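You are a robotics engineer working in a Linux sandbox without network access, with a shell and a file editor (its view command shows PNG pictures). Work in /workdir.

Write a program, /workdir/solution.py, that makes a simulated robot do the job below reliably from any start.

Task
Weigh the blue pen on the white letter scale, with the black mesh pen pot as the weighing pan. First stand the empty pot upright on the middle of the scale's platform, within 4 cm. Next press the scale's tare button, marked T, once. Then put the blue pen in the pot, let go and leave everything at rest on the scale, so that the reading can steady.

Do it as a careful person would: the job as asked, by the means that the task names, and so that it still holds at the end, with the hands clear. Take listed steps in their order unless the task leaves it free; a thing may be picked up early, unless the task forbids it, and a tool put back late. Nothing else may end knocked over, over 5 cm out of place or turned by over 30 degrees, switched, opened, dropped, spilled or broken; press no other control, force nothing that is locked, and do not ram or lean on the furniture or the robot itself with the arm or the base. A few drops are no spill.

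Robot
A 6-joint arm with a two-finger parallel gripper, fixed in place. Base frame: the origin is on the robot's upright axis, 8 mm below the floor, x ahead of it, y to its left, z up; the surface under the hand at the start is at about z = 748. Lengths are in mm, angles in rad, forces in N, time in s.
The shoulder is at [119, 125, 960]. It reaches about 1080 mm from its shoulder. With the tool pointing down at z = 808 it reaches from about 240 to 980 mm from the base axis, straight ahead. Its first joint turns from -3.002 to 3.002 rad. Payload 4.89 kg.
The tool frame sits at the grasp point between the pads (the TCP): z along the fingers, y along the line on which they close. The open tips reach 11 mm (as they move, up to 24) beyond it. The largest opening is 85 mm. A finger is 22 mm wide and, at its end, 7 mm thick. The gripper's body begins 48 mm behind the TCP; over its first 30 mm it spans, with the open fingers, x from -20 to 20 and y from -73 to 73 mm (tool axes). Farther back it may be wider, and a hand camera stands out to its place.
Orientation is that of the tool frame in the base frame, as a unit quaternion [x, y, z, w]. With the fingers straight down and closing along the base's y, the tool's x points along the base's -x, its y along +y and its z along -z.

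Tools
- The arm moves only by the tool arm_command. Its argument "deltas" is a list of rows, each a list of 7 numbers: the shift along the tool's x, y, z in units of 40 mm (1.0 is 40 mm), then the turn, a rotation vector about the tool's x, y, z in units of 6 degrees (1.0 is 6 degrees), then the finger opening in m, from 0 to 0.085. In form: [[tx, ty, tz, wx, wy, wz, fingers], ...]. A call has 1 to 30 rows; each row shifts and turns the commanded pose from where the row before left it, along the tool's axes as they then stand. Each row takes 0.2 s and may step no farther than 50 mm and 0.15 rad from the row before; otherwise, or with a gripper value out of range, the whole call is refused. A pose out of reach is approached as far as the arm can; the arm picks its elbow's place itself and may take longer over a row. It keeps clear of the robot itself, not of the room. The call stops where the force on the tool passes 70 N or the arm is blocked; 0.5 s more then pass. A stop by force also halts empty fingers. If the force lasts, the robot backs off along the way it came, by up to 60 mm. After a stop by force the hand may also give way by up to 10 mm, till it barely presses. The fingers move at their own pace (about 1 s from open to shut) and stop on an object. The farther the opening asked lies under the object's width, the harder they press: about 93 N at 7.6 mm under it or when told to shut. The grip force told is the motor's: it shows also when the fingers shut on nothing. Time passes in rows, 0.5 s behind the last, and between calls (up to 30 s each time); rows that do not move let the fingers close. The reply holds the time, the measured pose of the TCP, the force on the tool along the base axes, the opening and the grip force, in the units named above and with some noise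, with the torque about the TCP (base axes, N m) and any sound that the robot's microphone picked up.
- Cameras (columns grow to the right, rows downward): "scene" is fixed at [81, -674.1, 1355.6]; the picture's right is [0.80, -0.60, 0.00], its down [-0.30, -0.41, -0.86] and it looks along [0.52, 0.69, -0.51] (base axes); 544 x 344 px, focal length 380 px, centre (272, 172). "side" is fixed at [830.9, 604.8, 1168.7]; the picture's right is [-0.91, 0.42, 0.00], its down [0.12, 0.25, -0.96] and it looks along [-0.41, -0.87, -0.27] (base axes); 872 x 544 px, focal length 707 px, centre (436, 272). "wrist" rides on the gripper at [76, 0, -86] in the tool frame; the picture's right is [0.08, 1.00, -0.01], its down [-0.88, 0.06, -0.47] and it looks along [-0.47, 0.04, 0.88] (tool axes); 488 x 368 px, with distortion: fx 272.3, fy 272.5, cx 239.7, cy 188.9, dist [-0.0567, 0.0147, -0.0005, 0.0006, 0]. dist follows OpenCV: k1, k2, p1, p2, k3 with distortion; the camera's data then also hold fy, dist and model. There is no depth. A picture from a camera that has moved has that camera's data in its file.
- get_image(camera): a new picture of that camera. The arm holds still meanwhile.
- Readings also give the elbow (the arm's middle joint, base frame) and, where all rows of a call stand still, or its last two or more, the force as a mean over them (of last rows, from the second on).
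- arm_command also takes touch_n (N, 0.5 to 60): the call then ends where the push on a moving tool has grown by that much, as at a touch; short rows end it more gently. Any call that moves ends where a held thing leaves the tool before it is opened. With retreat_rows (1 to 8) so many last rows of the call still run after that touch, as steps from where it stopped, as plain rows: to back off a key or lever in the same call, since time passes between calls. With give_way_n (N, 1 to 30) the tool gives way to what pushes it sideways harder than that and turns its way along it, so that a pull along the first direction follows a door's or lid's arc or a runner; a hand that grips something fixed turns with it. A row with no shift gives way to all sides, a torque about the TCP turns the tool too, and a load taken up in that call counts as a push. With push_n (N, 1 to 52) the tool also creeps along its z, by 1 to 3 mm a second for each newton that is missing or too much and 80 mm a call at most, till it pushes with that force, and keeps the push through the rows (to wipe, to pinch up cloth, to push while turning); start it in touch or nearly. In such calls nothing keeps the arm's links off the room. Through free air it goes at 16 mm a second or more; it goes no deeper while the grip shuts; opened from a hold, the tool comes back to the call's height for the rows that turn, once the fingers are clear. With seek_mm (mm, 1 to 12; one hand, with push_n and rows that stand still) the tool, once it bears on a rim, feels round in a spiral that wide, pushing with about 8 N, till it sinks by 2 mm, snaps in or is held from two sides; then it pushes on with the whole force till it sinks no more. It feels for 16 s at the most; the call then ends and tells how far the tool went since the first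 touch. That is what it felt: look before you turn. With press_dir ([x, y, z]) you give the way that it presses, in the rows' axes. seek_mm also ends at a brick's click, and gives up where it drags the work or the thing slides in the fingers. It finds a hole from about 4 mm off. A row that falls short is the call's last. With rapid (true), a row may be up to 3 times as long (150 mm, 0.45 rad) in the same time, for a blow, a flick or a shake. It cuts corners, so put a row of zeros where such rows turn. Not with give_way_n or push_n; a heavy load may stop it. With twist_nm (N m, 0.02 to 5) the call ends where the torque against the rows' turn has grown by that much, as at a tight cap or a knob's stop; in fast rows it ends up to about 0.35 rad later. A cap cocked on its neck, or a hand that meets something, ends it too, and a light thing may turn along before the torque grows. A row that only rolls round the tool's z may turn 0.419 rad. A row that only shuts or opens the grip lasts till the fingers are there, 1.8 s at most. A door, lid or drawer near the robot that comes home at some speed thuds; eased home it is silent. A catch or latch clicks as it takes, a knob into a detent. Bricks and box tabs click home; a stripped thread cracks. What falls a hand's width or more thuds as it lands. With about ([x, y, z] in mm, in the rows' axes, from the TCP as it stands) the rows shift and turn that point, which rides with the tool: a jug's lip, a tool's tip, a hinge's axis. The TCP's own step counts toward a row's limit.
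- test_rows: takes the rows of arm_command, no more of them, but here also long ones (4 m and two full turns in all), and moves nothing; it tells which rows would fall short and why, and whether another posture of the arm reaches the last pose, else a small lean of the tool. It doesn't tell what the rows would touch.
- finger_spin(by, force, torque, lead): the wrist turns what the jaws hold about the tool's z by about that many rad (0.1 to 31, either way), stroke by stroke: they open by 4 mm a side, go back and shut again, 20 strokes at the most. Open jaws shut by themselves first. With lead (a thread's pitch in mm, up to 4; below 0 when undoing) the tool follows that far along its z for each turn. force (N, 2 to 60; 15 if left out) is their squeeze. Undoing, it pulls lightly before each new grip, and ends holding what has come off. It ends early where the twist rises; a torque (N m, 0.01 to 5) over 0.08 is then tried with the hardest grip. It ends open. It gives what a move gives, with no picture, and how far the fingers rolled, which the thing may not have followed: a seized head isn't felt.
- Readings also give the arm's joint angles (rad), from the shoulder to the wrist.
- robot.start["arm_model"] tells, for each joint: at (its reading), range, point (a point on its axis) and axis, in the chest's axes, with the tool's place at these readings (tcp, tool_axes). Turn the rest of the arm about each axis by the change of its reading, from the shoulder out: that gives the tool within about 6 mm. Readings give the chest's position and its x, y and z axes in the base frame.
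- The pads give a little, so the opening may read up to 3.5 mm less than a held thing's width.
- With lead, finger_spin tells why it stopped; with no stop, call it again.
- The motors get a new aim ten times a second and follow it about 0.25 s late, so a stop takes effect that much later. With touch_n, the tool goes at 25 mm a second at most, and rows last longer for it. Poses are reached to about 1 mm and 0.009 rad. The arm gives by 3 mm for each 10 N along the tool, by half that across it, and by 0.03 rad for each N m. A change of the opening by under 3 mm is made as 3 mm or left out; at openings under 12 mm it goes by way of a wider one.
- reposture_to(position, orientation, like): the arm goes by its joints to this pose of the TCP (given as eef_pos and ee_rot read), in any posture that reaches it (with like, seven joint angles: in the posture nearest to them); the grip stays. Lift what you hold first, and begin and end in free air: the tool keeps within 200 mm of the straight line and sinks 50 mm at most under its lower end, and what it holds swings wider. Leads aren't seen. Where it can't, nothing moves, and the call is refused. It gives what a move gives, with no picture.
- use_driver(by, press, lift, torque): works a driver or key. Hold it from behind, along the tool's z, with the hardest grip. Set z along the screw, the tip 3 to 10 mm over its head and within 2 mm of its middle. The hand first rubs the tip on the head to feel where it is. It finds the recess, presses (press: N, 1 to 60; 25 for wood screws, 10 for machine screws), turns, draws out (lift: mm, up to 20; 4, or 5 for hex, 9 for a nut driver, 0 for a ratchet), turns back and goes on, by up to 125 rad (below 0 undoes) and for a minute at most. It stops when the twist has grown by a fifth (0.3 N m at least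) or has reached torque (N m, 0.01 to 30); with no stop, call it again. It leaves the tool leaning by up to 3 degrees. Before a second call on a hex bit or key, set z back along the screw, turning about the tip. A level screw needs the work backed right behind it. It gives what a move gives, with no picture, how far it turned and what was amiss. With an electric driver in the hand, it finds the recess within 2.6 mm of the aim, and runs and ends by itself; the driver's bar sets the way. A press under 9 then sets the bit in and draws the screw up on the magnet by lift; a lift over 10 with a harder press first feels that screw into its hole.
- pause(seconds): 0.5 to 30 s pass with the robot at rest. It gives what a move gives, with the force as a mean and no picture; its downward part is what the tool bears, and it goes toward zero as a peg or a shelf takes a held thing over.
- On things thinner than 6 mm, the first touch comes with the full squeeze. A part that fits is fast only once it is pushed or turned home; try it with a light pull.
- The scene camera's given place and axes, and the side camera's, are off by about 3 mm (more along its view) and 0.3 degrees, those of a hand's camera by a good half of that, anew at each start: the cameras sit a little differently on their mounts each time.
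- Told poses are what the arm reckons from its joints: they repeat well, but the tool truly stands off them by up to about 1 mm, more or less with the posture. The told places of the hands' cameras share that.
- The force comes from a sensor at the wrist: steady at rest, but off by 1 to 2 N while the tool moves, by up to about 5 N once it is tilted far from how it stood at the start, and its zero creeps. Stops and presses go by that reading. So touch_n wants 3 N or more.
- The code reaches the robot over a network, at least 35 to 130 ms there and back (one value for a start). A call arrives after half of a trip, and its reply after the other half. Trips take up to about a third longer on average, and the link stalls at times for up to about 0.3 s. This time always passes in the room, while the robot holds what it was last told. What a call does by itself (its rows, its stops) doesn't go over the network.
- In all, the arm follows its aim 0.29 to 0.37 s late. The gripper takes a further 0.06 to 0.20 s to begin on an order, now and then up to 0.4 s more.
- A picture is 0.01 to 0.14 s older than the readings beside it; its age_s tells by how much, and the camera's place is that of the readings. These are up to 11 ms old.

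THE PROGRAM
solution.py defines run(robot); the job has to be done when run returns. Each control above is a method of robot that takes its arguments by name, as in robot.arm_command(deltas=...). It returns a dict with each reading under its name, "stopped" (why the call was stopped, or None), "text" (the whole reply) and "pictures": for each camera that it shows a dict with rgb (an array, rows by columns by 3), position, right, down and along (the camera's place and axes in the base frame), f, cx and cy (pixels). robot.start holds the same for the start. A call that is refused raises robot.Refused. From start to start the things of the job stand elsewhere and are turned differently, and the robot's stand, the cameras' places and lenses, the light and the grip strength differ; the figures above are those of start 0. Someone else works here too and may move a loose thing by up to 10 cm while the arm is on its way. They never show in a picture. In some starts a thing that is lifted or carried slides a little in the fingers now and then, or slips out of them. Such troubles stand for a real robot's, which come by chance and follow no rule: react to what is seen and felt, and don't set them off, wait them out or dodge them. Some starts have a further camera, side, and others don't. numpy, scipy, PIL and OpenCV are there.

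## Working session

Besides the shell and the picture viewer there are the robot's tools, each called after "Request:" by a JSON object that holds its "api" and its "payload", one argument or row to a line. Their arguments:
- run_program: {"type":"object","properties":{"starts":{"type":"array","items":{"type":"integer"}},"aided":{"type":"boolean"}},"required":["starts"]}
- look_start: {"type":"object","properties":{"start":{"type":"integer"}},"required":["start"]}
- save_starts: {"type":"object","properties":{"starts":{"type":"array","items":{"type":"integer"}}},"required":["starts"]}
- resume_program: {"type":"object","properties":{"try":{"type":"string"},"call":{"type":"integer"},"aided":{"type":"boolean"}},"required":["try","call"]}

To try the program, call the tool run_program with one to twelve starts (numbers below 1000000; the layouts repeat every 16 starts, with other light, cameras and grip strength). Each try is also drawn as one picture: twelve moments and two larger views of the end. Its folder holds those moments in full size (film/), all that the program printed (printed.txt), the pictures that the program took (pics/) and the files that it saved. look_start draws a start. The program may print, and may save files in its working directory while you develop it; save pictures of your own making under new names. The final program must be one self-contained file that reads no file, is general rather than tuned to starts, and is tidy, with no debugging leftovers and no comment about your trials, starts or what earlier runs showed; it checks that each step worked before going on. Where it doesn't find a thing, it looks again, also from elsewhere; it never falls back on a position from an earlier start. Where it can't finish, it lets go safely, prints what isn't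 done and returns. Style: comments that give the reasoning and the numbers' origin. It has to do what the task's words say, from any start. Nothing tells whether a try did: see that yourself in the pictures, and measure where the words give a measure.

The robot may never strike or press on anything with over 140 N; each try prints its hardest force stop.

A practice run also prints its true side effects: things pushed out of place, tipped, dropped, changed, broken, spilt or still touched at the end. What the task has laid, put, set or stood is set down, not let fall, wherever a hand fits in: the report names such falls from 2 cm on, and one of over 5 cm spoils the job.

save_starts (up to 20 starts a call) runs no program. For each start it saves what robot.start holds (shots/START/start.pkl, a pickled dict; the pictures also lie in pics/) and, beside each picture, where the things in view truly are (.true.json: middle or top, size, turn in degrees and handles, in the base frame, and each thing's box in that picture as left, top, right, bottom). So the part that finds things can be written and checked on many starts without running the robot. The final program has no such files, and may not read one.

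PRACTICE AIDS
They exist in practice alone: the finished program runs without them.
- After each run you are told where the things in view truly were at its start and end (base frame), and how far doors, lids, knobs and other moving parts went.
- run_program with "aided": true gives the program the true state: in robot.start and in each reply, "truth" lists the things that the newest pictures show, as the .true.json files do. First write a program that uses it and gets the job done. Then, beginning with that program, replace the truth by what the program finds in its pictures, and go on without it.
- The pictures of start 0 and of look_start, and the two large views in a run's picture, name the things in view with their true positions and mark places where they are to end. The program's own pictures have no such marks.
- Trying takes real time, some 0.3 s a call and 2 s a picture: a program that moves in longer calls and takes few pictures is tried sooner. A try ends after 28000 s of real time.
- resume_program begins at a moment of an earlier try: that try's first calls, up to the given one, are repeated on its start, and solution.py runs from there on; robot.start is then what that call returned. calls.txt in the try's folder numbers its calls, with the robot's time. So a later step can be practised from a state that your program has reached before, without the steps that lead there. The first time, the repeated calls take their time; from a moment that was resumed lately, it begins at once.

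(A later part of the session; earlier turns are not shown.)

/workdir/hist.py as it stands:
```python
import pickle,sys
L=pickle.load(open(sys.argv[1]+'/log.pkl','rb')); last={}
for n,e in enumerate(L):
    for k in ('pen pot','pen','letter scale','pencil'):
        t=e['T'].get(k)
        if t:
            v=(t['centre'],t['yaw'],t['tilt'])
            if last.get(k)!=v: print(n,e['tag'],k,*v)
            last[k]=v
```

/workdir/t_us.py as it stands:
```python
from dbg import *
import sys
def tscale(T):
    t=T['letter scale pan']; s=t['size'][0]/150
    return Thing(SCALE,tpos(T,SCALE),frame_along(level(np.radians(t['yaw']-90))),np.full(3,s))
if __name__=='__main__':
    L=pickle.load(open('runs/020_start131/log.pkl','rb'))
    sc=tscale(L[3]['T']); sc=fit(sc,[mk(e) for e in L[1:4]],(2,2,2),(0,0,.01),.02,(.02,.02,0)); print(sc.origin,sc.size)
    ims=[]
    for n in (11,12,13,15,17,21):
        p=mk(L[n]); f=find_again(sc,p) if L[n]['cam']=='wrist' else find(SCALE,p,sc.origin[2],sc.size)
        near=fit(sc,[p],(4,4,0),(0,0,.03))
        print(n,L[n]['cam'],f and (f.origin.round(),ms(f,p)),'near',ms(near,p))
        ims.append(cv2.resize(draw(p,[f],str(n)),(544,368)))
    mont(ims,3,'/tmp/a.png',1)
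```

Request:
{"api": "run_program", "payload": {
  "starts": [2009,29,30,145,146,147,150,159],
  "aided": true
}}

```text
start 2009: the program ran to its end; ended at 228 s after 135 calls; force stops 0; side effects: none; picture: runs/025_start2009/film.png
truly, at the start (base frame, mm): pen pot middle [630.0, -16.0, 744.0], turned 136.0 degrees; letter scale pan top [674.0, -209.0, 714.0], turned -91.0 degrees; letter scale tare button middle [573.0, -260.0, 715.0], slid to -0.0 (shut 0.0, open 2.0); pen middle [551.0, -488.0, 702.0], turned -89.0 degrees; black key middle [853.0, 176.0, 834.0], turned 3.0 degrees; letterbox door middle [858.0, 233.0, 829.0], turned to 0.0 degrees (shut 0.0, open 112.0); letter scale middle [657.0, -209.0, 705.0], turned -91.0 degrees; letterbox middle [901.0, 235.0, 837.0], turned -87.0 degrees
truly, at the end (base frame, mm): pen pot middle [672.0, -206.0, 761.0], turned 135.0 degrees; letter scale pan top [674.0, -209.0, 714.0], turned -91.0 degrees; letter scale tare button middle [573.0, -260.0, 715.0], slid to -0.0 (shut 0.0, open 2.0); pen middle [678.0, -208.0, 774.0], turned -17.0 degrees; letter scale middle [657.0, -209.0, 705.0], turned -91.0 degrees
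truly, parts that move: letter scale tare button slides from 0 (shut) to 2 (open) mm: -0 at the start, -0 to -0 on the way, -0 at the end; letterbox door turns from 0 (shut) to 112 (open) degrees: 0 at the start, 0 to 0 on the way, 0 at the end
[228.2] Done: the pen rests in the pot on the tared scale.

start 29: the program ran to its end; ended at 300 s after 184 calls; force stops 0; side effects: none; picture: runs/025_start29/film.png
truly, at the start (base frame, mm): pen pot middle [549.0, -48.0, 717.0], turned 178.0 degrees; letter scale pan top [652.0, -221.0, 688.0], turned -79.0 degrees; letter scale tare button middle [568.0, -289.0, 689.0], slid to -0.0 (shut 0.0, open 2.0); pen middle [498.0, -384.0, 676.0], turned -148.0 degrees; letter scale middle [636.0, -224.0, 680.0], turned -79.0 degrees; ink pad middle [710.0, -388.0, 678.0], turned -68.0 degrees; pencil middle [542.0, -490.0, 675.0], turned -70.0 degrees; pink envelope middle [689.0, -503.0, 672.0], turned 3.0 degrees
truly, at the end (base frame, mm): pen pot middle [650.0, -221.0, 733.0], turned 174.0 degrees; letter scale pan top [652.0, -221.0, 688.0], turned -79.0 degrees; letter scale tare button middle [568.0, -289.0, 689.0], slid to -0.0 (shut 0.0, open 2.0); pen middle [655.0, -223.0, 746.0], turned -17.0 degrees; letter scale middle [636.0, -224.0, 680.0], turned -79.0 degrees
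truly, parts that move: letter scale tare button slides from 0 (shut) to 2 (open) mm: -0 at the start, -0 to -0 on the way, -0 at the end; letterbox door turns from 0 (shut) to 112 (open) degrees: 0 at the start, 0 to 0 on the way, 0 at the end; top drawer slides from 0 (shut) to 350 (open) mm: 0 at the start, 0 to 0 on the way, 0 at the end; middle drawer slides from 0 (shut) to 350 (open) mm: 0 at the start, 0 to 0 on the way, 0 at the end
[98.4] Setback: the pot has left its place on the platform.
[299.5] Done: the pen rests in the pot on the tared scale.

start 30: the program ran to its end; ended at 274 s after 174 calls; force stops 0; side effects: none; picture: runs/025_start30/film.png
truly, at the start (base frame, mm): pen pot middle [603.0, 80.0, 722.0], turned -10.0 degrees; letter scale pan top [678.0, -130.0, 693.0], turned -83.0 degrees; letter scale tare button middle [588.0, -193.0, 694.0], slid to -0.0 (shut 0.0, open 2.0); pen middle [566.0, -353.0, 680.0], turned 144.0 degrees; pencil middle [493.0, -439.0, 679.0], turned -130.0 degrees
truly, at the end (base frame, mm): pen pot middle [681.0, -132.0, 738.0], turned -8.0 degrees; letter scale pan top [678.0, -130.0, 693.0], turned -83.0 degrees; letter scale tare button middle [588.0, -193.0, 694.0], slid to -0.0 (shut 0.0, open 2.0); pen middle [697.0, -134.0, 757.0], turned 171.0 degrees; letter scale middle [662.0, -132.0, 684.0], turned -83.0 degrees
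truly, parts that move: letter scale tare button slides from 0 (shut) to 2 (open) mm: -0 at the start, -0 to -0 on the way, -0 at the end; letterbox lock turns from 0 (shut) to 90 (open) degrees: 0 at the start, 0 to 0 on the way, 0 at the end; letterbox door turns from 0 (shut) to 112 (open) degrees: 0 at the start, 0 to 0 on the way, 0 at the end
[38.0] Setback: the pot is no longer where it was.
[76.2] Setback: a move was stopped in row 6: the held thing left the tool.
[274.1] Done: the pen rests in the pot on the tared scale.

start 145: the program ran to its end; ended at 232 s after 140 calls; force stops 0; side effects: none; picture: runs/025_start145/film.png
truly, at the start (base frame, mm): pen pot middle [514.0, 254.0, 750.0], turned -1.0 degrees; letter scale pan top [624.0, 0.0, 720.0], turned -64.0 degrees; letter scale tare button middle [557.0, -92.0, 721.0], slid to -0.0 (shut 0.0, open 2.0); pen middle [496.0, -194.0, 708.0], turned -87.0 degrees; pencil middle [503.0, -320.0, 707.0], turned -34.0 degrees
truly, at the end (base frame, mm): pen pot middle [625.0, 4.0, 768.0], turned -5.0 degrees; letter scale pan top [624.0, 0.0, 720.0], turned -64.0 degrees; letter scale tare button middle [557.0, -92.0, 721.0], slid to -0.0 (shut 0.0, open 2.0); pen middle [631.0, 1.0, 781.0], turned -4.0 degrees; letter scale middle [609.0, -7.0, 712.0], turned -64.0 degrees; pencil middle [503.0, -320.0, 707.0], turned -34.0 degrees; black key middle [804.0, 237.0, 841.0], turned 6.0 degrees
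truly, parts that move: letter scale tare button slides from 0 (shut) to 2 (open) mm: -0 at the start, -0 to -0 on the way, -0 at the end; letterbox door turns from 0 (shut) to 112 (open) degrees: 0 at the start, 0 to 0 on the way, 0 at the end; letterbox lock turns from 0 (shut) to 90 (open) degrees: 0 at the start, 0 to 0 on the way, 0 at the end
[232.4] Done: the pen rests in the pot on the tared scale.

start 146: the program ran to its end; ended at 224 s after 140 calls; force stops 0; side effects: none; picture: runs/025_start146/film.png
truly, at the start (base frame, mm): pen pot middle [662.0, 101.0, 788.0], turned -36.0 degrees; letter scale pan top [679.0, -192.0, 757.0], turned -78.0 degrees; letter scale tare button middle [586.0, -269.0, 758.0], slid to -0.0 (shut 0.0, open 2.0); pen middle [543.0, -418.0, 743.0], turned 87.0 degrees; pencil middle [414.0, -462.0, 742.0], turned -75.0 degrees; letter scale middle [661.0, -196.0, 747.0], turned -78.0 degrees
truly, at the end (base frame, mm): pen pot middle [675.0, -194.0, 807.0], turned -31.0 degrees; letter scale pan top [679.0, -192.0, 757.0], turned -78.0 degrees; letter scale tare button middle [586.0, -269.0, 758.0], slid to -0.0 (shut 0.0, open 2.0); pen middle [693.0, -199.0, 829.0], turned 160.0 degrees; letter scale middle [661.0, -196.0, 747.0], turned -78.0 degrees
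truly, parts that move: letter scale tare button slides from 0 (shut) to 2 (open) mm: -0 at the start, -0 to -0 on the way, -0 at the end; letterbox lock turns from 0 (shut) to 90 (open) degrees: 0 at the start, 0 to 0 on the way, 0 at the end; letterbox door turns from 0 (shut) to 112 (open) degrees: 0 at the start, 0 to 0 on the way, 0 at the end
[224.0] Done: the pen rests in the pot on the tared scale.

start 147: the program ran to its end; ended at 247 s after 153 calls; force stops 0; side effects: none; picture: runs/025_start147/film.png
truly, at the start (base frame, mm): pen pot middle [600.0, 54.0, 739.0], turned 65.0 degrees; letter scale pan top [681.0, -220.0, 709.0], turned -103.0 degrees; letter scale tare button middle [570.0, -250.0, 710.0], slid to -0.0 (shut 0.0, open 2.0); pen middle [507.0, -346.0, 696.0], turned 22.0 degrees; letter scale middle [664.0, -216.0, 700.0], turned -103.0 degrees; pencil middle [391.0, -527.0, 695.0], turned -117.0 degrees
truly, at the end (base frame, mm): pen pot middle [680.0, -217.0, 756.0], turned 67.0 degrees; letter scale pan top [681.0, -220.0, 709.0], turned -103.0 degrees; letter scale tare button middle [570.0, -250.0, 710.0], slid to -0.0 (shut 0.0, open 2.0); pen middle [684.0, -219.0, 770.0], turned 159.0 degrees; letter scale middle [664.0, -216.0, 700.0], turned -103.0 degrees
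truly, parts that move: letter scale tare button slides from 0 (shut) to 2 (open) mm: -0 at the start, -0 to -0 on the way, -0 at the end; letterbox lock turns from 0 (shut) to 90 (open) degrees: 0 at the start, 0 to 0 on the way, 0 at the end; letterbox door turns from 0 (shut) to 112 (open) degrees: 0 at the start, 0 to 0 on the way, 0 at the end; top drawer slides from 0 (shut) to 370 (open) mm: 0 at the start, 0 to 0 on the way, 0 at the end
[41.0] Setback: the pot is no longer where it was.
[247.4] Done: the pen rests in the pot on the tared scale.

start 150: the program ran to its end; ended at 284 s after 178 calls; force stops 0; side effects: none; picture: runs/025_start150/film.png
truly, at the start (base frame, mm): pen pot middle [512.0, 207.0, 793.0], turned 90.0 degrees; letter scale pan top [642.0, -2.0, 761.0], turned -105.0 degrees; letter scale tare button middle [523.0, -28.0, 762.0], slid to -0.0 (shut 0.0, open 2.0); pen middle [472.0, -203.0, 748.0], turned -78.0 degrees; letterbox door middle [817.0, 328.0, 885.0], turned to 0.0 degrees (shut 0.0, open 112.0); black key middle [813.0, 267.0, 890.0], turned 4.0 degrees
truly, at the end (base frame, mm): pen pot middle [641.0, -1.0, 812.0], turned 96.0 degrees; letter scale pan top [642.0, -2.0, 761.0], turned -105.0 degrees; letter scale tare button middle [523.0, -28.0, 762.0], slid to -0.0 (shut 0.0, open 2.0); pen middle [647.0, -1.0, 826.0], turned 4.0 degrees; letter scale middle [624.0, 3.0, 752.0], turned -105.0 degrees; pencil middle [414.0, -301.0, 746.0], turned -105.0 degrees
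truly, parts that move: letter scale tare button slides from 0 (shut) to 2 (open) mm: -0 at the start, -0 to -0 on the way, -0 at the end; letterbox door turns from 0 (shut) to 112 (open) degrees: 0 at the start, 0 to 0 on the way, 0 at the end; letterbox lock turns from 0 (shut) to 90 (open) degrees: 0 at the start, 0 to 0 on the way, 0 at the end
[176.8] Setback: a move was stopped in row 5: the held thing left the tool.
[283.6] Done: the pen rests in the pot on the tared scale.

start 159: the program ran to its end; ended at 251 s after 148 calls; force stops 0; side effects: none; picture: runs/025_start159/film.png
truly, at the start (base frame, mm): pen pot middle [713.0, 10.0, 716.0], turned 135.0 degrees; letter scale pan top [785.0, -203.0, 687.0], turned -107.0 degrees; letter scale tare button middle [678.0, -224.0, 688.0], slid to -0.0 (shut 0.0, open 2.0); pen middle [639.0, -325.0, 675.0], turned -30.0 degrees
truly, at the end (base frame, mm): pen pot middle [785.0, -203.0, 733.0], turned 127.0 degrees; letter scale pan top [785.0, -203.0, 687.0], turned -107.0 degrees; letter scale tare button middle [678.0, -224.0, 688.0], slid to -0.0 (shut 0.0, open 2.0); pen middle [787.0, -207.0, 746.0], turned 157.0 degrees; letter scale middle [769.0, -199.0, 679.0], turned -107.0 degrees
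truly, parts that move: letter scale tare button slides from 0 (shut) to 2 (open) mm: -0 at the start, -0 to -0 on the way, -0 at the end; letterbox door turns from 0 (shut) to 112 (open) degrees: 0 at the start, 0 to 0 on the way, 0 at the end; letterbox lock turns from 0 (shut) to 90 (open) degrees: 0 at the start, 0 to 0 on the way, 0 at the end
[250.8] Done: the pen rests in the pot on the tared scale.
```

```bash
cd /workdir && python hist.py runs/025_start29 2>&1 | tail -40; ls runs | tail -12; cat t_btn.py
```

```text
0 look_around pen pot [549.0, -48.0, 717.0] 178.0 0
0 look_around pen [498.0, -384.0, 676.0] -148.0 0
0 look_around letter scale [636.0, -224.0, 680.0] -79.0 0
0 look_around pencil [542.0, -490.0, 675.0] -70.0 0
9 check_hold pen pot [548.0, -49.0, 752.0] 177.0 0
11 check_hold pen pot [604.0, -143.0, 753.0] 177.0 0
13 check_hold pen pot [651.0, -221.0, 752.0] 177.0 0
15 measure_pot pen pot [651.0, -221.0, 733.0] 177.0 0
19 close_in pen pot [601.0, -234.0, 733.0] 174.0 0
25 check_hold pen pot [599.0, -234.0, 751.0] 174.0 0
27 check_hold pen pot [650.0, -221.0, 752.0] 174.0 0
29 measure_pot pen pot [650.0, -221.0, 733.0] 174.0 0
42 check_hold pen [472.0, -413.0, 782.0] -14.0 74
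43 check_hold pen [667.0, -229.0, 866.0] -18.0 73
44 measure_pot pen [655.0, -223.0, 746.0] -17.0 56
024_start70012
024_start70013
024_start70014
024_start70015
025_start145
025_start146
025_start147
025_start150
025_start159
025_start2009
025_start29
025_start30
from t_us import *
import glob
ims=[];M=[];F=[];rng=np.random.default_rng(0)
for run in sorted(glob.glob('runs/01[59]_*')+glob.glob('runs/02[01]_*')):
    L=pickle.load(open(run+'/log.pkl','rb'))
    n=max(i for i,e in enumerate(L) if e['tag']=='reach_button'); e=L[n]; T=e['T']; p=mk(e)
    ps=np.array(T['pen pot']['size'])/[83.5,83.5,102.5]; ps[0]=ps[1]
    pot=Thing(POT,tpos(T,POT),np.eye(3),ps); near=fit(pot,[p],(2,2,0)); M.append(ms(near,p))
    for k in range(3):
        F.append(ms(fit(replace(pot,origin=pot.origin+rng.uniform(30,100)*level(rng.uniform(0,6.3))),[p],(2,2,0)),p))
    if len(ims)<3: ims.append(draw(p,[near],run[5:]))
print(len(M),np.percentile(M,[0,10,50],axis=0).round(2),np.percentile(F,[50,90,100],axis=0).round(2))
fs=sorted(glob.glob('runs/024_start2015/pics/*wrist.png'))
print([f.split('/')[-1][:3] for f in fs])
mont(ims,3,'/tmp/a.png',.9)
ims=[]
for f in fs[22:]:
    i=cv2.resize(cv2.imread(f)[:,:,::-1],(190,143),interpolation=cv2.INTER_AREA).copy(); cv2.putText(i,f.split('/')[-1][:3],(3,14),0,.45,(255,255,0),1); ims.append(i)
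mont(ims,8,'/tmp/b.png',1)
```

```bash
cd /workdir && wc -l part_*.py && cat part_head.py && cat part_job.py
```

```text
   48 part_debug.py
   10 part_fail.py
   12 part_fake.py
   21 part_head.py
  738 part_job.py
   37 part_scen.py
  428 part_vision.py
 1294 total
"""Weigh the blue pen on the letter scale, with the mesh pen pot as the pan.

The pot is taken by its wall and stood on the platform, the tare button is pressed with
the shut fingers, and the pen is taken near one end, turned upright and lowered to the
pot's floor. Things are found by fitting models of their edges to the pictures, and are
looked at again just before each contact, since they may have been moved or have slid.
Lengths are in mm, angles in rad, forces in N; places are in the base frame.
"""
from collections import namedtuple
from contextlib import suppress
from dataclasses import dataclass, replace
from itertools import chain, product

import cv2
import numpy as np
from scipy import ndimage
from scipy.spatial.transform import Rotation

X, Y, UP = np.eye(3)


# ---------------------------------------------------------------- the arm

ROLL_LIMIT = 2.88  # the last joint may go to 2.97 either way
WRIST_REACH = 890  # from the base axis; with the hand lifted, the arm is stretched at about 915


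class Setback(Exception):
    """An attempt went wrong, but the step may be tried again."""


class Unfinished(Exception):
    """The job can't be taken any further."""


def attitude(heading, lean=0.0):
    """Tool axes with the camera's side towards the heading and the fingers pointing down,
    or by `lean` towards the heading."""
    x = np.cos(lean) * level(heading) + np.sin(lean) * UP
    z = np.sin(lean) * level(heading) - np.cos(lean) * UP
    return np.column_stack([x, np.cross(z, x), z])


def homeward(place):
    """The heading from a place to the robot; with it the wrist is near its range's middle."""
    return heading_of(-place)


class Arm:
    """Straight moves in the base frame, the grip and the cameras."""

    def __init__(self, robot):
        self.robot = robot
        self.opening = 85.0
        self.note(robot.start)
        pictures = robot.start["pictures"]
        self.fixed_cameras = [name for name in pictures if name != "wrist"]
        wrist = pictures["wrist"]
        self.eye = self.axes.T @ (wrist["position"] - self.place)
        # The fingers fill the picture's lower part, so things are centred 7 degrees higher.
        self.gaze = self.axes.T @ unit(wrist["along"] - 0.12 * np.asarray(wrist["down"]))
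        # From the model: the first joint's axis, how far behind the TCP the last two axes
        # meet, and how far that point lies beside the plane in which the arm swings.
        model = robot.start["arm_model"]
        points, tcp = np.array(model["point"]), np.array(model["tcp"])
        self.turret = points[0]
        self.hand_length = (tcp - points[-2]) @ model["axis"][-1]
        self.side_offset = (points[-1] - points[0]) @ model["axis"][1]

    def roll_at(self, place, axes):
        """The last joint's angle at a pose."""
        wrist = place - self.hand_length * axes[:, 2] - self.turret
        swing = heading_of(wrist) - np.arcsin(min(self.side_offset / np.hypot(*wrist[:2]), 1))
        return -heading_of(np.cross(level(swing + np.pi / 2), axes[:, 2]) @ axes)

    def within_roll(self, place, axes, limit=ROLL_LIMIT):
        """The axes, turned about the vertical as far as the last joint's range demands."""
        roll = self.roll_at(place, axes)
        return rotation((roll - np.clip(roll, -limit, limit)) * UP) @ axes

    def outreach(self, place, axes):
        """How far the wrist stands from the base axis at a pose."""
        return np.hypot(*(place - self.hand_length * axes[:, 2])[:2])

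    def note(self, reply):
        self.place = np.array(reply["eef_pos"], float)
        self.axes = Rotation.from_quat(reply["ee_rot"]).as_matrix()
        self.gap = reply["finger_gap"]
        self.roll = reply["joint angles"][-1]
        self.heard = reply.get("heard", "")
        return reply["stopped"]

    def send(self, rows, **options):
        """Run the rows, 30 a call; gives the reason if they were stopped."""
        deltas = [[*map(float, row), self.opening / 1000] for row in rows]
        for first in range(0, len(deltas), 30):
            stopped = self.note(self.robot.arm_command(deltas=deltas[first:first + 30], **options))
            if stopped:
                return stopped
        return None

    def move(self, place, axes=None, step=45.0):
        """Go to a pose through free air, easing in and out so as not to jerk a held thing."""
        axes = self.axes if axes is None else axes
        unwind = self.roll - self.roll_at(place, axes)
        if abs(unwind) > 2.4:  # the short way round may lead past the last joint's end
            self.glide((self.place + place) / 2, rotation(unwind / 2 * UP) @ self.axes, step)
        self.glide(place, axes, step)

    def glide(self, place, axes, step):
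        shift = self.axes.T @ (place - self.place)
        turn = Rotation.from_matrix(self.axes.T @ axes).as_rotvec()
        # The middle row of a cosine ramp is pi/2 times the mean; a row may turn 0.15 rad.
        count = 1 + int(np.pi / 2 * max(np.linalg.norm(shift) / step, np.linalg.norm(turn) / 0.145))
        done = (1 - np.cos(np.linspace(0, np.pi, count + 1))) / 2
        stopped = self.send([*(rotation(-turn * before) @ shift * part / 40),
                             *(turn * part / np.radians(6))]
                            for before, part in zip(done, np.diff(done)))
        if stopped:
            raise Setback(f"a move was {stopped.split(';')[0]}")
        if np.linalg.norm(place - self.place) > 15:
            raise Setback("the arm fell short of its aim")

    def slow_rows(self, place, step):
        shift = self.axes.T @ (place - self.place)
        count = 1 + int(np.linalg.norm(shift) / step)
        return [[*(shift / count / 40), 0, 0, 0]] * count

    def feel(self, place, step, force):
        """Go towards a place till the push has grown by `force`; tells whether it stopped.

        Stops come 0.3 s late, so rows of about 1 mm are used where a touch is expected.
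        """
        return bool(self.send(self.slow_rows(place, step), touch_n=force))

    def press(self, place, force):
        """Like feel, but draw back 30 mm in the same call, so that a key gets one clean stroke.

        Tells whether the key clicked.
        """
        rows = self.slow_rows(place, np.linalg.norm(place - self.place) / 20)
        self.send(rows + [[0, 0, -0.25, 0, 0, 0]] * 3, touch_n=force, retreat_rows=3)
        return "click" in self.heard

    def slide(self, shift, force):
        """Move sideways while pressing down with the force."""
        self.send(self.slow_rows(self.place + shift, 3), push_n=force)

    def grip(self, opening):
        if opening != self.opening:
            self.opening = opening
            self.send([np.zeros(6)])

    def wait(self, seconds):
        self.note(self.robot.pause(seconds=seconds))

    def look(self, camera="wrist"):
        # A picture is older than the camera's told place, so the hand comes to rest first.
        boxes = ()
        if camera == "wrist":
            self.wait(0.5)
            boxes = hand_boxes(self.place, self.axes, max(self.gap, 0))
        return Picture(self.robot.get_image(camera=camera)["pictures"][camera], boxes)


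# ---------------------------------------------------------------- the job

ROUGH_TOP = 730      # desk-top things are about this high; it only scales the first search
CRUISE = 215         # TCP over the desk: the tips clear scale, pot and an upright pen (175)
ATTEMPTS = 8         # for each step: a thing may be moved, and slip, more than once
EMPTY_GAP = 1.5      # empty fingers shut to 0, and the pot's wall leaves 5
POT_OPENING = 40     # 17 mm of room on each side of the pot's wall
PEN_OPENING = 28     # 7 mm of room on each side of barrel and clip, and slim beside neighbours
PEN_SLIDE = 75       # brings an end clear of a pencil lying alongside, or of the scale's corner
# The carried pot's foot over the scale: so low that the pot can't fall far, yet so high that,
# should it slip to the desk, its rim ends 7 mm under the tips and doesn't wedge between them.
POT_CLEARANCE = 20
# The pen is taken with the hand leaning one way and put down with it leaning 50 degrees the
# other way, which leaves it 15 degrees off upright. With more lean at the desk, only the
# pads' corners would reach the pen.
PEN_LEAN, PEN_SLANT = np.radians(25), np.radians(15)

# A way to take the pen: its cost, the spot along the pen, the camera's side (0: towards the
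# tip), the hand's lean and opening, and where the pen's axis then lies in the tool frame.
PenGrasp = namedtuple("PenGrasp", "cost spot side lean opening pinch")
PEN_GRASPS = [
    # Leaning, near an end: still on barrel or grip, and over the rim once the pen is in the pot.
    *(PenGrasp(cost, spot, np.pi * (spot > 0), PEN_LEAN, PEN_OPENING, (-6, 0, 21.5))
      for cost, spot in ((0, -44), (0, 44), (3, -56), (3, 51))),
    # Upright, to fetch it from where the hand can't lean.
    *(PenGrasp(9, spot, side, 0, PEN_OPENING, (0, 0, 19.5))
      for spot, side in product(range(-50, 51, 25), (0, np.pi))),
    # The shut tips on top of it, to slide it out from where no finger fits beside it.
    *(PenGrasp(11 + abs(aside) / 10, spot, side, 0, 0, (aside, 0, 29))
      for spot, side, aside in product((-40, 40), (np.pi / 2, -np.pi / 2), (0, 7, -7)))]

# Boxes (tool x, y, z) round pads, links, palm, body and its side box, and the camera.
HAND_PARTS = [((-11, 11), (-29, 29), (-14, 24)), ((-20, 20), (-47, 47), (-32, -14)),
              ((-20, 20), (-68, 68), (-80, -32)), ((-63, 38), (-38, 38), (-140, -75)),
              ((60, 105), (-20, 20), (-115, -70))]
HAND_POINTS = np.array([point for part in HAND_PARTS
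                        for point in product(*(np.linspace(*span, 7) for span in part))])

# The thing in the tool frame, its spot between the pads, and the pose at which it was taken.
Hold = namedtuple("Hold", "thing spot place axes")
# How far a held thing may shift and turn between two looks, in its own axes: the pot mainly
# sinks and tips, and the pen swings about the line on which the jaws close.
PLAY = {"pot": ((2, 2, 4), (0.04, 0.04, 0)), "pen": ((3, 1, 1.5), (0, 0.12, 0.02))}


class Job:
    def __init__(self, robot):
        self.arm = Arm(robot)
        self.search_height = self.arm.place[2]
        self.desk = ROUGH_TOP + 40  # on the high side till it is measured
        self.scale = self.pot = self.pen = None
        self.hold = None
        self.tried = []  # spots of the pen that were tried in vain, each with where it lay

    # ---- getting about and looking

    def rise(self):
        arm = self.arm
        if arm.place[2] < self.desk + CRUISE - 5:
            inward = max(arm.outreach(arm.place, arm.axes) - WRIST_REACH, 0)
            arm.move(at_height(arm.place + inward * level(homeward(arm.place)), self.desk + CRUISE))

    def travel(self, place, axes):
        """Go to a pose over the top of the things on the desk."""
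        self.rise()
        self.arm.move(at_height(place, max(place[2], self.desk + CRUISE)), axes)
        if place[2] < self.desk + CRUISE - 1:
            self.arm.move(place, axes)

    def view(self, point, offset=(0, 0, 0), side=None):
        """A hand picture of the point from cruising height, by default from the robot's side.

        The offset is in tool axes. Far out, where tall things stand along the back of a desk,
        the hand leans so that the wrist stays nearer to the robot.
        """
        lean = np.clip((np.hypot(*point[:2]) - 780) / 300, 0, 0.4)
        axes = attitude(homeward(point), -lean) if side is None else attitude(side)
        axes = self.arm.within_roll(point, axes, 2.6)
        eye, gaze = axes @ self.arm.eye, axes @ self.arm.gaze
        drop = point[2] - (self.desk + CRUISE + eye[2])
        self.rise()
        self.arm.grip(85)
        self.travel(point - gaze * drop / gaze[2] - eye + axes @ offset, axes)
        return self.arm.look()

    def look_around(self):
        """Fresh pictures: from every camera, from two arcs over the desk, and behind the pot."""
        for camera in ["wrist", *self.arm.fixed_cameras]:
            yield self.arm.look(camera)
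        for radius, bearing in ((560, -0.3), (560, 0.3), (400, 0.3), (400, -0.5), (560, -0.8)):
            place = at_height(radius * level(bearing), self.search_height)
            self.travel(place, attitude(homeward(place)))
            self.arm.grip(85)
            for camera in ["wrist", *self.arm.fixed_cameras]:
                yield self.arm.look(camera)
        if self.pot:
            for turn in (1.8, -1.8):
                yield self.view(self.pot.origin, (0, 0, -60), homeward(self.pot.origin) + turn)

    def triangulate(self, sighting):
        """The true place and size of a flat thing, from three sides.

        Gives None where the views disagree: it was a false find, or was moved meanwhile.
        """
        side = None
        if self.pot and apart(sighting.origin, self.pot.origin) < 150:
            # Go round till the pot is out of the way, but not behind, where the wall is.
            home = homeward(sighting.origin)
            away = (sighting.origin - self.pot.origin) @ rotation(home * UP)
            side = home + np.clip(heading_of(away), -1.9, 1.9)
        pictures, finds = [], [sighting]
        for offset in ((35, 0, -25), (0, 70, 0), (0, -70, 0)):
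            pictures.append(self.view(finds[-1].origin, offset, side))
            finds.append(find(sighting.shape, pictures[-1], sighting.origin[2]))
            if not finds[-1]:
                return None
        eyes = [picture.eye for picture in pictures]
        (back, miss_back), (front, miss_front) = (
            crossing(eyes, [thing.point(x * X) for thing in finds[1:]]) for x in (-50, 50))
        size = np.linalg.norm(front - back) / 100
        if max(miss_back, miss_front) > 4 or not 0.75 < size < 1.2:
            return None
        if sighting.shape is SCALE:
            thing = Thing(SCALE, (back + front) / 2, finds[-1].axes, np.full(3, size))
            thing = fit(thing, pictures, (2, 2, 2), (0, 0, 0.01), 0.01, (0.02, 0.02, 0))
        else:
            thing = Thing(PEN, (back + front) / 2, frame_along(front - back), np.full(3, size))
            thing = fit(thing, pictures, (2, 2, 3), (0, 0.03, 0.02), 0.02)
        return thing if all(support(thing, picture) for picture in pictures) else None

    def locate(self, shape, z):
        for picture in self.look_around():
            sighting = find(shape, picture, z)
            thing = sighting and self.triangulate(sighting)
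            if thing:
                return thing
        raise Setback(f"the {shape.name} is nowhere to be seen")

    def locate_scale(self):
        self.scale = self.locate(SCALE, ROUGH_TOP)
        self.desk = self.scale.point(-SCALE_HEIGHT * UP)[2]

    def seen_from_afar(self, thing):
< truncated lines 317-465 >
...groundwork=None):
        """Try a step again after a setback: once with what is held, then from a new grasp.

        The groundwork is an earlier step, which is made sure of before each new attempt.
        """
        kept = False
        for attempt in range(ATTEMPTS):
            try:
                if attempt and groundwork:
                    groundwork()
                return step()
            except Setback as setback:
                reason = str(setback)
                print(f"Setback: {reason}.")
            kept = self.holding() and not kept
            if not kept:
                with suppress(Setback):
                    self.let_go()
        raise Unfinished(reason)

    # ---- step 1: the pot

    def pot_centred(self, tolerance):
        return (apart(self.pot.origin, self.scale.point(PLATFORM)) < tolerance
                and self.pot.tilt() < np.radians(6))

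    def pot_spot(self, pot):
        """Where the rim is taken: on the robot's side, away from whatever stands behind."""
        side = level(homeward(pot.origin)) @ pot.axes
        return (POT_RADIUS - 1) * unit(at_height(side, 0)) + POT_HEIGHT * UP

    def pot_grasp(self, pot):
        """One finger inside and one outside, since the pot is as wide as the jaws open."""
        spot = self.pot_spot(pot)
        y, z = pot.axes @ unit(at_height(-spot, 0)), -pot.axes[:, 2]
        # With the TCP 7 mm under the rim, 31 of the pads' 37 mm lie on the wall.
        return pot.point(spot) + 7 * z, np.column_stack([np.cross(y, z), y, z])

    def pick_pot(self):
        pot = self.close_in(self.pot, self.pot_grasp, POT_OPENING, 55)
        if self.arm.feel(self.pot_grasp(pot)[0], 5, 5):
            raise Setback("the fingers met something over the pot")
        self.take(pot, self.pot_spot(pot), UP, (2, 14))

    def lift_pot(self):
        """Hold the pot level, with its foot just higher than the scale."""
        arm, pot = self.arm, self.in_hand()
        foot = at_height(pot.origin, self.scale.origin[2] + POT_CLEARANCE)
        axes = turn_onto(pot.axes[:, 2], UP) @ arm.axes
        if pot.tilt() > np.radians(8):  # its foot needs room to swing
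            arm.move(arm.place + (20 + 70 * np.sin(pot.tilt())) * UP, step=15)
            arm.move(arm.place, axes)
            foot = at_height(self.in_hand().origin, foot[2])
        elif pot.tilt() < np.radians(3):  # no more than the fit's own error
            axes = arm.axes
        arm.move(self.tcp_for(0 * UP, foot, axes), axes, 15)

    def set_pot_down(self):
        """Carry the pot over the platform in short stages, looking at its seat in the fingers
        and at the scale after each, and lower it till the platform bears it."""
        arm = self.arm
        self.lift_pot()
        for _ in range(10):
            self.update_scale(self.check_hold())
            self.pot, goal = self.in_hand(), self.scale.point(PLATFORM) + POT_CLEARANCE * UP
            way = apart(self.pot.origin, goal)
            if self.pot.tilt() > np.radians(4) or self.pot.origin[2] < goal[2] - 4:
                self.lift_pot()
            elif way < 5:
                break
            stage = goal + at_height(self.pot.origin - goal, 0) * max(1 - 110 / max(way, 1), 0)
            arm.move(self.tcp_for(0 * UP, stage, arm.axes), step=25)
        below = self.in_hand().origin[2] - self.scale.origin[2]
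        landed = arm.feel(arm.place - (below + 12) * UP, 1.5, 3)
        self.pot = self.in_hand()
        if not landed:
            raise Setback("the pot did not meet the platform")
        self.release()

    def stand_pot(self, tolerance=20):
        """Get the pot to the platform's middle. Half of the 40 mm allowed leaves room for
        errors, and for the hand at the button."""
        if not self.hold:
            self.locate_pot()
        if self.hold or not self.pot_centred(tolerance):
            if not self.hold:
                self.pick_pot()
            self.set_pot_down()
            self.locate_pot()
        self.update_scale(self.view(self.scale.origin))
        if not self.pot_centred(tolerance):
            raise Setback("the pot is not upright on the middle of the platform")

    # ---- step 2: the tare button

    def read_display(self):
        """The width of the reading, from another side where the display can't be made out."""
        for offset in ((0, 0, 20), (30, 70, 20), (30, -70, 20), (90, 0, 20)):
            picture = self.view(self.scale.point(DISPLAY), offset)
            self.update_scale(picture)
            width = reading_width(self.scale, picture)
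            if width:
                return width
        return None

    def button_press(self, scale):
        """The shut tips on the button, with the camera on the side away from the pot."""
        away = heading_of(scale.axes @ (BUTTON - PLATFORM))
        return scale.point(BUTTON) + tip_reach(0) * UP, attitude(away)

    def reach_button(self):
        """Bring the shut tips to 8 mm over the button; gives the TCP's place at the touch.

        There is only one press, so the fingers stay open for a last look at the pot between them.
        """
        arm = self.arm
        self.scale = self.close_in(self.scale, self.button_press, 85, 50)
        picture = arm.look()
        if not part_in_place(self.pot, FOOT_ALONE, picture):
            raise Setback("the pot has left its place on the platform")
        button = part_in_place(self.scale, BUTTON_ALONE, picture)
        if not button:
            raise Setback("the tare button is not under the fingers")
        place = self.button_press(button)[0]
        arm.grip(0)
        if arm.feel(place + 8 * UP, 5, 5):
            raise Setback("the hand met something over the tare button")
        return place

    def tare(self):
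        """Press once; press harder only if there was neither a click nor a change to zero."""
        arm = self.arm
        before = self.persist(self.read_display)
        for force in (10, 25, 50):
            place = self.persist(self.reach_button, self.stand_pot)
            # The button travels 2 mm, the arm yields 0.3 mm a newton, and 7 mm are to spare.
            clicked = arm.press(place - (9 + 0.3 * force) * UP, force)
            for _ in range(3):  # the display takes a moment to steady
                arm.wait(2)
                after = self.persist(self.read_display)
                # One digit is left, or at least one has gone: both to within half a digit.
                if after and (after < 36 or before and after < before - 5):
                    return
            if clicked:
                print("No zero can be made out on the display; only the click confirms the tare.")
                return
        raise Unfinished("the tare button did not respond")

    # ---- step 3: the pen

    def pen_grasp(self, pen, grasp):
        """The hand's pose; where the wrist can't roll quite so far, the jaws turn the pen."""
        spot = pen.point(grasp.spot * X)
        axes = attitude(heading_of(pen.axes[:, 0]) + grasp.side, grasp.lean)
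        axes = self.arm.within_roll(spot, axes)
        return spot - axes @ grasp.pinch, axes

    def pose_cost(self, place, axes):
        """How awkward a pose is, weighed in rad of wrist roll; infinite where it is ruled out."""
        hand, outreach = place + HAND_POINTS @ axes.T, self.arm.outreach(place, axes)
        to_pot, to_button = (np.maximum(apart(hand, top) - radius, hand[:, 2] - top[2]).min()
                             for top, radius in ((self.pot.point(POT_HEIGHT * UP), POT_RADIUS),
                                                 (self.scale.point(BUTTON), 10)))
        if min(to_pot, to_button) < 5 or outreach > WRIST_REACH:
            return np.inf
        low = hand[hand[:, 2] < self.scale.origin[2] - 5]
        on_scale = 3 - beside_scale(self.scale, low).min(initial=3)
        # Tall things stand along the back of a desk, so the wrist should not lean far out.
        return (abs(self.arm.roll_at(place, axes)) + max(outreach - 780, 0) / 30
                + 3 * (to_pot < 25) + 2 * on_scale)

    def pen_grasp_cost(self, grasp, picture):
        cost = grasp.cost + self.pose_cost(*self.pen_grasp(self.pen, grasp))
        cost += 6 * sum(spot == grasp.spot and apart(origin, self.pen.origin) < 10
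                        for spot, origin in self.tried)
        if grasp.opening:
            return cost + 15 * cluttered(self.pen, grasp.spot, picture)
        # A slide should end clear of the scale, and lead away from the desk's edges.
        goal = self.pen.point((grasp.spot + np.sign(grasp.spot) * PEN_SLIDE) * X)
        return (cost + 4 * (beside_scale(self.scale, goal) < 20)
                + abs(np.hypot(*goal[:2]) - 600) / 50)

    def pick_pen(self):
        arm = self.arm
        self.pen = self.locate(PEN, self.desk + PEN_RADIUS)
        picture = arm.look()
        cost, grasp = min((self.pen_grasp_cost(grasp, picture), grasp) for grasp in PEN_GRASPS)
        if np.isinf(cost):
            raise Setback("there is no room for the hand at the pen")
        self.tried.append((grasp.spot, self.pen.origin))
        pen = self.close_in(self.pen, lambda seen: self.pen_grasp(seen, grasp), grasp.opening, 35)
        place = self.pen_grasp(pen, grasp)[0]
        # The desk's height is felt, since every millimetre of pad beside the pen counts.
        touched = arm.feel(place + 12 * UP, 4, 4) or arm.feel(place - 9 * UP, 1, 3)
        if arm.place[2] > place[2] + 5:
            raise Setback("the fingers met something beside the pen")
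        if not grasp.opening:
            arm.slide(np.sign(grasp.spot) * PEN_SLIDE * pen.axes[:, 0], 5)
            raise Setback("the pen first had to be slid out of a cramped spot")
        if touched:
            arm.move(arm.place + 0.8 * UP)
        # The pen reads 8 to 13 mm, by how its clip lies; together with a pencil it reads 15.
        self.take(pen, grasp.spot * X, X, (6, 14))
        self.tried.clear()
        if not grasp.lean:
            # Lay it across the front of the scale, with room for a finger in between.
            axes = attitude(heading_of(self.scale.axes[:, 1]))
            target = at_height(self.scale.point((SCALE_LENGTH / 2 + 55) * X), self.desk)
            self.lay_down(self.tcp_for(0 * X, target, axes), axes)
            raise Setback("the pen first had to be fetched from a cramped spot")

    def pen_over_pot(self, foot):
        """The pose that holds the pen at its slant, its foot 25 mm over the pot's mouth."""
        home = homeward(self.pot.origin)
        axes = attitude(home, PEN_LEAN + PEN_SLANT - np.pi / 2)
        slant = np.sin(PEN_SLANT) * level(home) - np.cos(PEN_SLANT) * UP
        # A pen that has swung in the fingers is made up for by 20 degrees at most: beyond
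        # that it may be hanging loose, and would only follow the hand.
        direction = axes @ self.hold.thing.axes @ foot
        swing = min(angle_between(direction, slant), np.radians(20))
        axes = rotation(unit(np.cross(direction, slant)) * swing) @ axes
        return self.tcp_for(foot, self.pot.point(POT_HEIGHT * UP) + 25 * UP, axes), axes

    def raise_pen(self, foot):
        """Turn the pen upright near where it lay, and low, so that it can't fall far."""
        arm = self.arm
        # Nearer than 540 mm to the base axis, the leaning hand's wrist would meet the robot.
        spot = arm.place * max(540 / np.hypot(*arm.place[:2]), 1)
        # The foot dips by 15 mm in the turn. It has to pass over flat things like the scale,
        # or over the pot where that stands within its sweep.
        near_pot = apart(np.array([arm.place, spot]), self.pot.origin).min() < 190
        z = 32 + (self.pot.point(POT_HEIGHT * UP) if near_pot else self.scale.origin)[2]
        arm.move(arm.place + max(z - self.in_hand().point(foot)[2], 15) * UP, step=30)
        axes = self.pen_over_pot(foot)[1]
        arm.move(at_height(spot, self.tcp_for(foot, self.in_hand().point(foot), axes)[2]), axes)

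    def stand_pen(self):
        """Lower the pen's free end, its foot, to the pot's floor and let it lean on the rim."""
        arm = self.arm
        foot = -unit(self.hold.spot) * PEN_LENGTH / 2
        self.raise_pen(foot)
        self.check_hold()

        # Aim at the pot's mouth, till a fresh look at both pen and pot finds the foot over it.
        for _ in range(4):
            place, axes = self.pen_over_pot(foot)
            if arm.place[2] < place[2] - 5:
                arm.move(at_height(arm.place, place[2]), step=35)
            arm.move(place, axes, 35)
            self.update_pot(self.check_hold())
            if apart(self.in_hand().point(foot), self.pot.origin) < 8:
                break

        # With the foot this far off the middle, the shaft passes the rim as far off it.
        direction = unit(self.in_hand().axes @ foot)
        floor = self.pot.point(POT_FLOOR * UP) + at_height(direction, 0) * POT_HEIGHT / 2
        place = self.tcp_for(foot, floor, arm.axes)
        if not arm.feel(place + 12 * UP, 5, 4):
            arm.feel(place - 6 * UP, 1, 3)
        # A pen that slid down on the way touches early, but one on the rim does so 90 mm early.
        if self.in_hand().point(foot)[2] > floor[2] + 35:
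            raise Setback("the pen caught on the pot")
        self.release()

    def pen_in_pot(self):
        pictures = self.locate_pot()
        return find_pen_in_pot(self.pen.size, self.pot, pictures)

    def put_pen(self):
        if not self.hold:
            if self.pen and self.pen_in_pot():  # it may have slipped out into the pot
                return
            self.pick_pen()
        self.stand_pen()
        if not self.pen_in_pot():
            raise Setback("the pen is not to be seen in the pot")

    def stand_back(self):
        """Take the hand well away, and give the reading time to steady."""
        place = at_height(480 * level(heading_of(self.arm.place)), self.desk + CRUISE + 100)
        self.travel(place, attitude(homeward(place)))
        self.arm.wait(3)


def run(robot):
    job = Job(robot)
    steps = [("find the scale", lambda: job.persist(job.locate_scale)),
             ("stand the pot on the scale", lambda: job.persist(job.stand_pot)),
             ("tare the scale", job.tare),
             ("put the pen in the pot", lambda: job.persist(job.put_pen)),
             ("see that the pot is still in place", lambda: job.persist(lambda: job.stand_pot(34))),
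             ("take the hand clear", job.stand_back)]
    for index, (_, step) in enumerate(steps):
        try:
            step()
        except (Setback, Unfinished, robot.Refused) as reason:
            print(f"Not done: {', '.join(name for name, _ in steps[index:])} ({reason}).")
            try:
                job.let_go()
            except (Setback, robot.Refused) as hindrance:
                print(f"The hand could not be lifted clear ({hindrance}).")
            return
    print("Done: the pen rests in the pot on the tared scale.")
```

```bash
cd /workdir && sed -n 293,450p part_job.py
```

```text
            seen = find_again(thing, self.arm.look(camera))
            if seen:
                return seen if apart(seen.origin, thing.origin) > 25 else thing
        return thing

    def update_scale(self, picture):
        self.scale = find_again(self.scale, picture) or self.seen_from_afar(self.scale)

    def update_pot(self, picture):
        """With the pen over it, the hand sees just enough of the rim to tell that it stayed."""
        if not part_in_place(self.pot, RIM_ALONE, picture):
            self.pot = self.seen_from_afar(self.pot)

    def sight_pot(self, picture):
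        """The pot in this picture: on the scale, on the desk, or tipped after a slip."""
        size = self.pot.size if self.pot else None
        finds = [find(POT, picture, z, size) for z in (self.desk, self.scale.origin[2])]
        if finds[1] and beside_scale(self.scale, finds[1].origin) > 0:
            finds.pop()
        if self.pot and not any(finds):
            return find_tipped_pot(picture, self.desk, size)
        return best_of(filter(None, finds), picture)

    def measure_pot(self, sighting):
        """Look at the pot from two sides; gives the pictures if they agree on its pose."""
        pictures = [self.view(sighting.point(50 * UP), (10, y, 0)) for y in (40, -40)]
        pot = self.sight_pot(pictures[1]) or self.sight_pot(pictures[0])
        if not pot:
            return None
        if not self.pot:
            pot = fit(pot, pictures, (2, 2, 2), size=0.02, stretch=(0, 0, 0.03))
        tipped = fit(pot, pictures, (3, 3, 6), (0.08, 0.08, 0), pivot=50 * UP)
        # Propped on the scale's edge it leans 13 degrees or more; the fit errs by 2.
        if tipped.tilt() > np.radians(6):
            pot = tipped
        else:
            pot = fit(replace(tipped, axes=np.eye(3)), pictures, (2, 2, 2))
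        if not all(support(pot, picture) for picture in pictures):
            return None
        self.pot = pot
        return pictures

    def locate_pot(self):
        """Measure the pot, searching for it unless it is near where it last was."""
        last = [self.pot] if self.pot else []
        for sighting in chain(last, map(self.sight_pot, self.look_around())):
            pictures = sighting and self.measure_pot(sighting)
            if pictures:
                return pictures
        raise Setback("the pot is nowhere to be seen")

    def close_in(self, thing, grasp, opening, distance):
        """Stop short of the thing's grasp, and correct the aim by a picture from there."""
        place, axes = grasp(thing)
        short = place - distance * axes[:, 2]
        self.arm.grip(opening)
        self.travel(at_height(short, self.desk + CRUISE), axes)
        if self.arm.feel(short, 10, 6):
            raise Setback(f"the hand met something on its way to the {thing.shape.name}")
        seen = find_again(thing, self.arm.look())
        if not seen or apart(grasp(seen)[0], place) > 12:
            raise Setback(f"the {thing.shape.name} is no longer where it was")
        self.arm.move(grasp(seen)[0] - distance * axes[:, 2], axes)
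        return seen

    # ---- holding things

    def in_tool_frame(self, thing):
        arm = self.arm
        return replace(thing, origin=(thing.origin - arm.place) @ arm.axes,
                       axes=arm.axes.T @ thing.axes)

    def holding(self):
        return self.hold is not None and self.arm.gap > EMPTY_GAP

    def in_hand(self):
        """The held thing in the base frame."""
        arm, thing = self.arm, self.hold.thing
        if not self.holding():
            raise Setback(f"the {thing.shape.name} has slipped out of the fingers")
        return replace(thing, origin=arm.place + arm.axes @ thing.origin,
                       axes=arm.axes @ thing.axes)

    def take(self, thing, spot, long_axis, widths):
        """Shut the fingers on the thing's spot, if a last look shows it between them."""
        arm = self.arm
        seen = find_again(thing, arm.look())
        if not seen or apart(seen.point(spot), thing.point(spot)) > 7:
            raise Setback(f"the {thing.shape.name} is not between the fingers")
        arm.grip(0)
        arm.wait(0.5)
        if not widths[0] < arm.gap < widths[1]:
            raise Setback(f"the fingers did not shut on the {thing.shape.name}")
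        # The jaws centre the spot and line the thing up with the pads.
        held = self.in_tool_frame(seen)
        along = held.axes @ long_axis
        axes = turn_onto(along, along * (1, 0, 1)) @ held.axes
        origin = held.point(spot) * (1, 0, 1) - axes @ (spot * held.size)
        self.hold = Hold(replace(held, origin=origin, axes=axes), spot, arm.place, arm.axes)

    def check_hold(self):
        """See how the held thing sits now; a wider search catches a larger slide."""
        picture = self.arm.look()
        expected = self.in_hand()
        seen, far = (fit(expected, [picture], *np.multiply(PLAY[expected.shape.name], wide),
                         pivot=self.hold.spot, slack=2.5 * wide) for wide in (1, 3))
        if matches_of(far, picture).sum() > matches_of(seen, picture).sum() + 0.1:
            seen = far
        # The fingers hide some of the edges, so only the rim or the barrel has to show.
        if matches_of(seen, picture)[0] >= seen.shape.edges[0].least:
            self.hold = self.hold._replace(thing=self.in_tool_frame(seen))
        return picture

    def tcp_for(self, spot, target, axes):
        """Where the TCP has to be for a spot of the held thing to lie on the target."""
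        return target - axes @ self.hold.thing.point(spot)

    def release(self):
        """Open the fingers and draw them out along their own length."""
        arm = self.arm
        self.hold = None
        if arm.gap > EMPTY_GAP:
            arm.grip(max(arm.opening, PEN_OPENING))
        if arm.place[2] < self.desk + CRUISE - 5:
            arm.move(arm.place - 45 * arm.axes[:, 2], step=15)

    def lay_down(self, place, axes):
        """Carry the held thing high over the others, lower it towards a pose, and release it."""
        arm = self.arm
        arm.move(at_height(arm.place, self.desk + CRUISE + 60))
        arm.move(at_height(place, arm.place[2]), axes)
        arm.move(place + 40 * UP)
        arm.feel(place, 2, 4)
        self.release()

    def let_go(self):
        """Put back what is still held, free the fingers and lift the hand clear."""
        if self.holding():
            self.lay_down(self.hold.place, self.hold.axes)
        else:
            self.release()
        self.rise()

    def persist(self, step, groundwork=None):
        """Try a step again after a setback: once with what is held, then from a new grasp.

        The groundwork is an earlier step, which is made sure of before each new attempt.
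        """
        kept = False
        for attempt in range(ATTEMPTS):
            try:
                if attempt and groundwork:
                    groundwork()
                return step()
            except Setback as setback:
                reason = str(setback)
                print(f"Setback: {reason}.")
            kept = self.holding() and not kept
```

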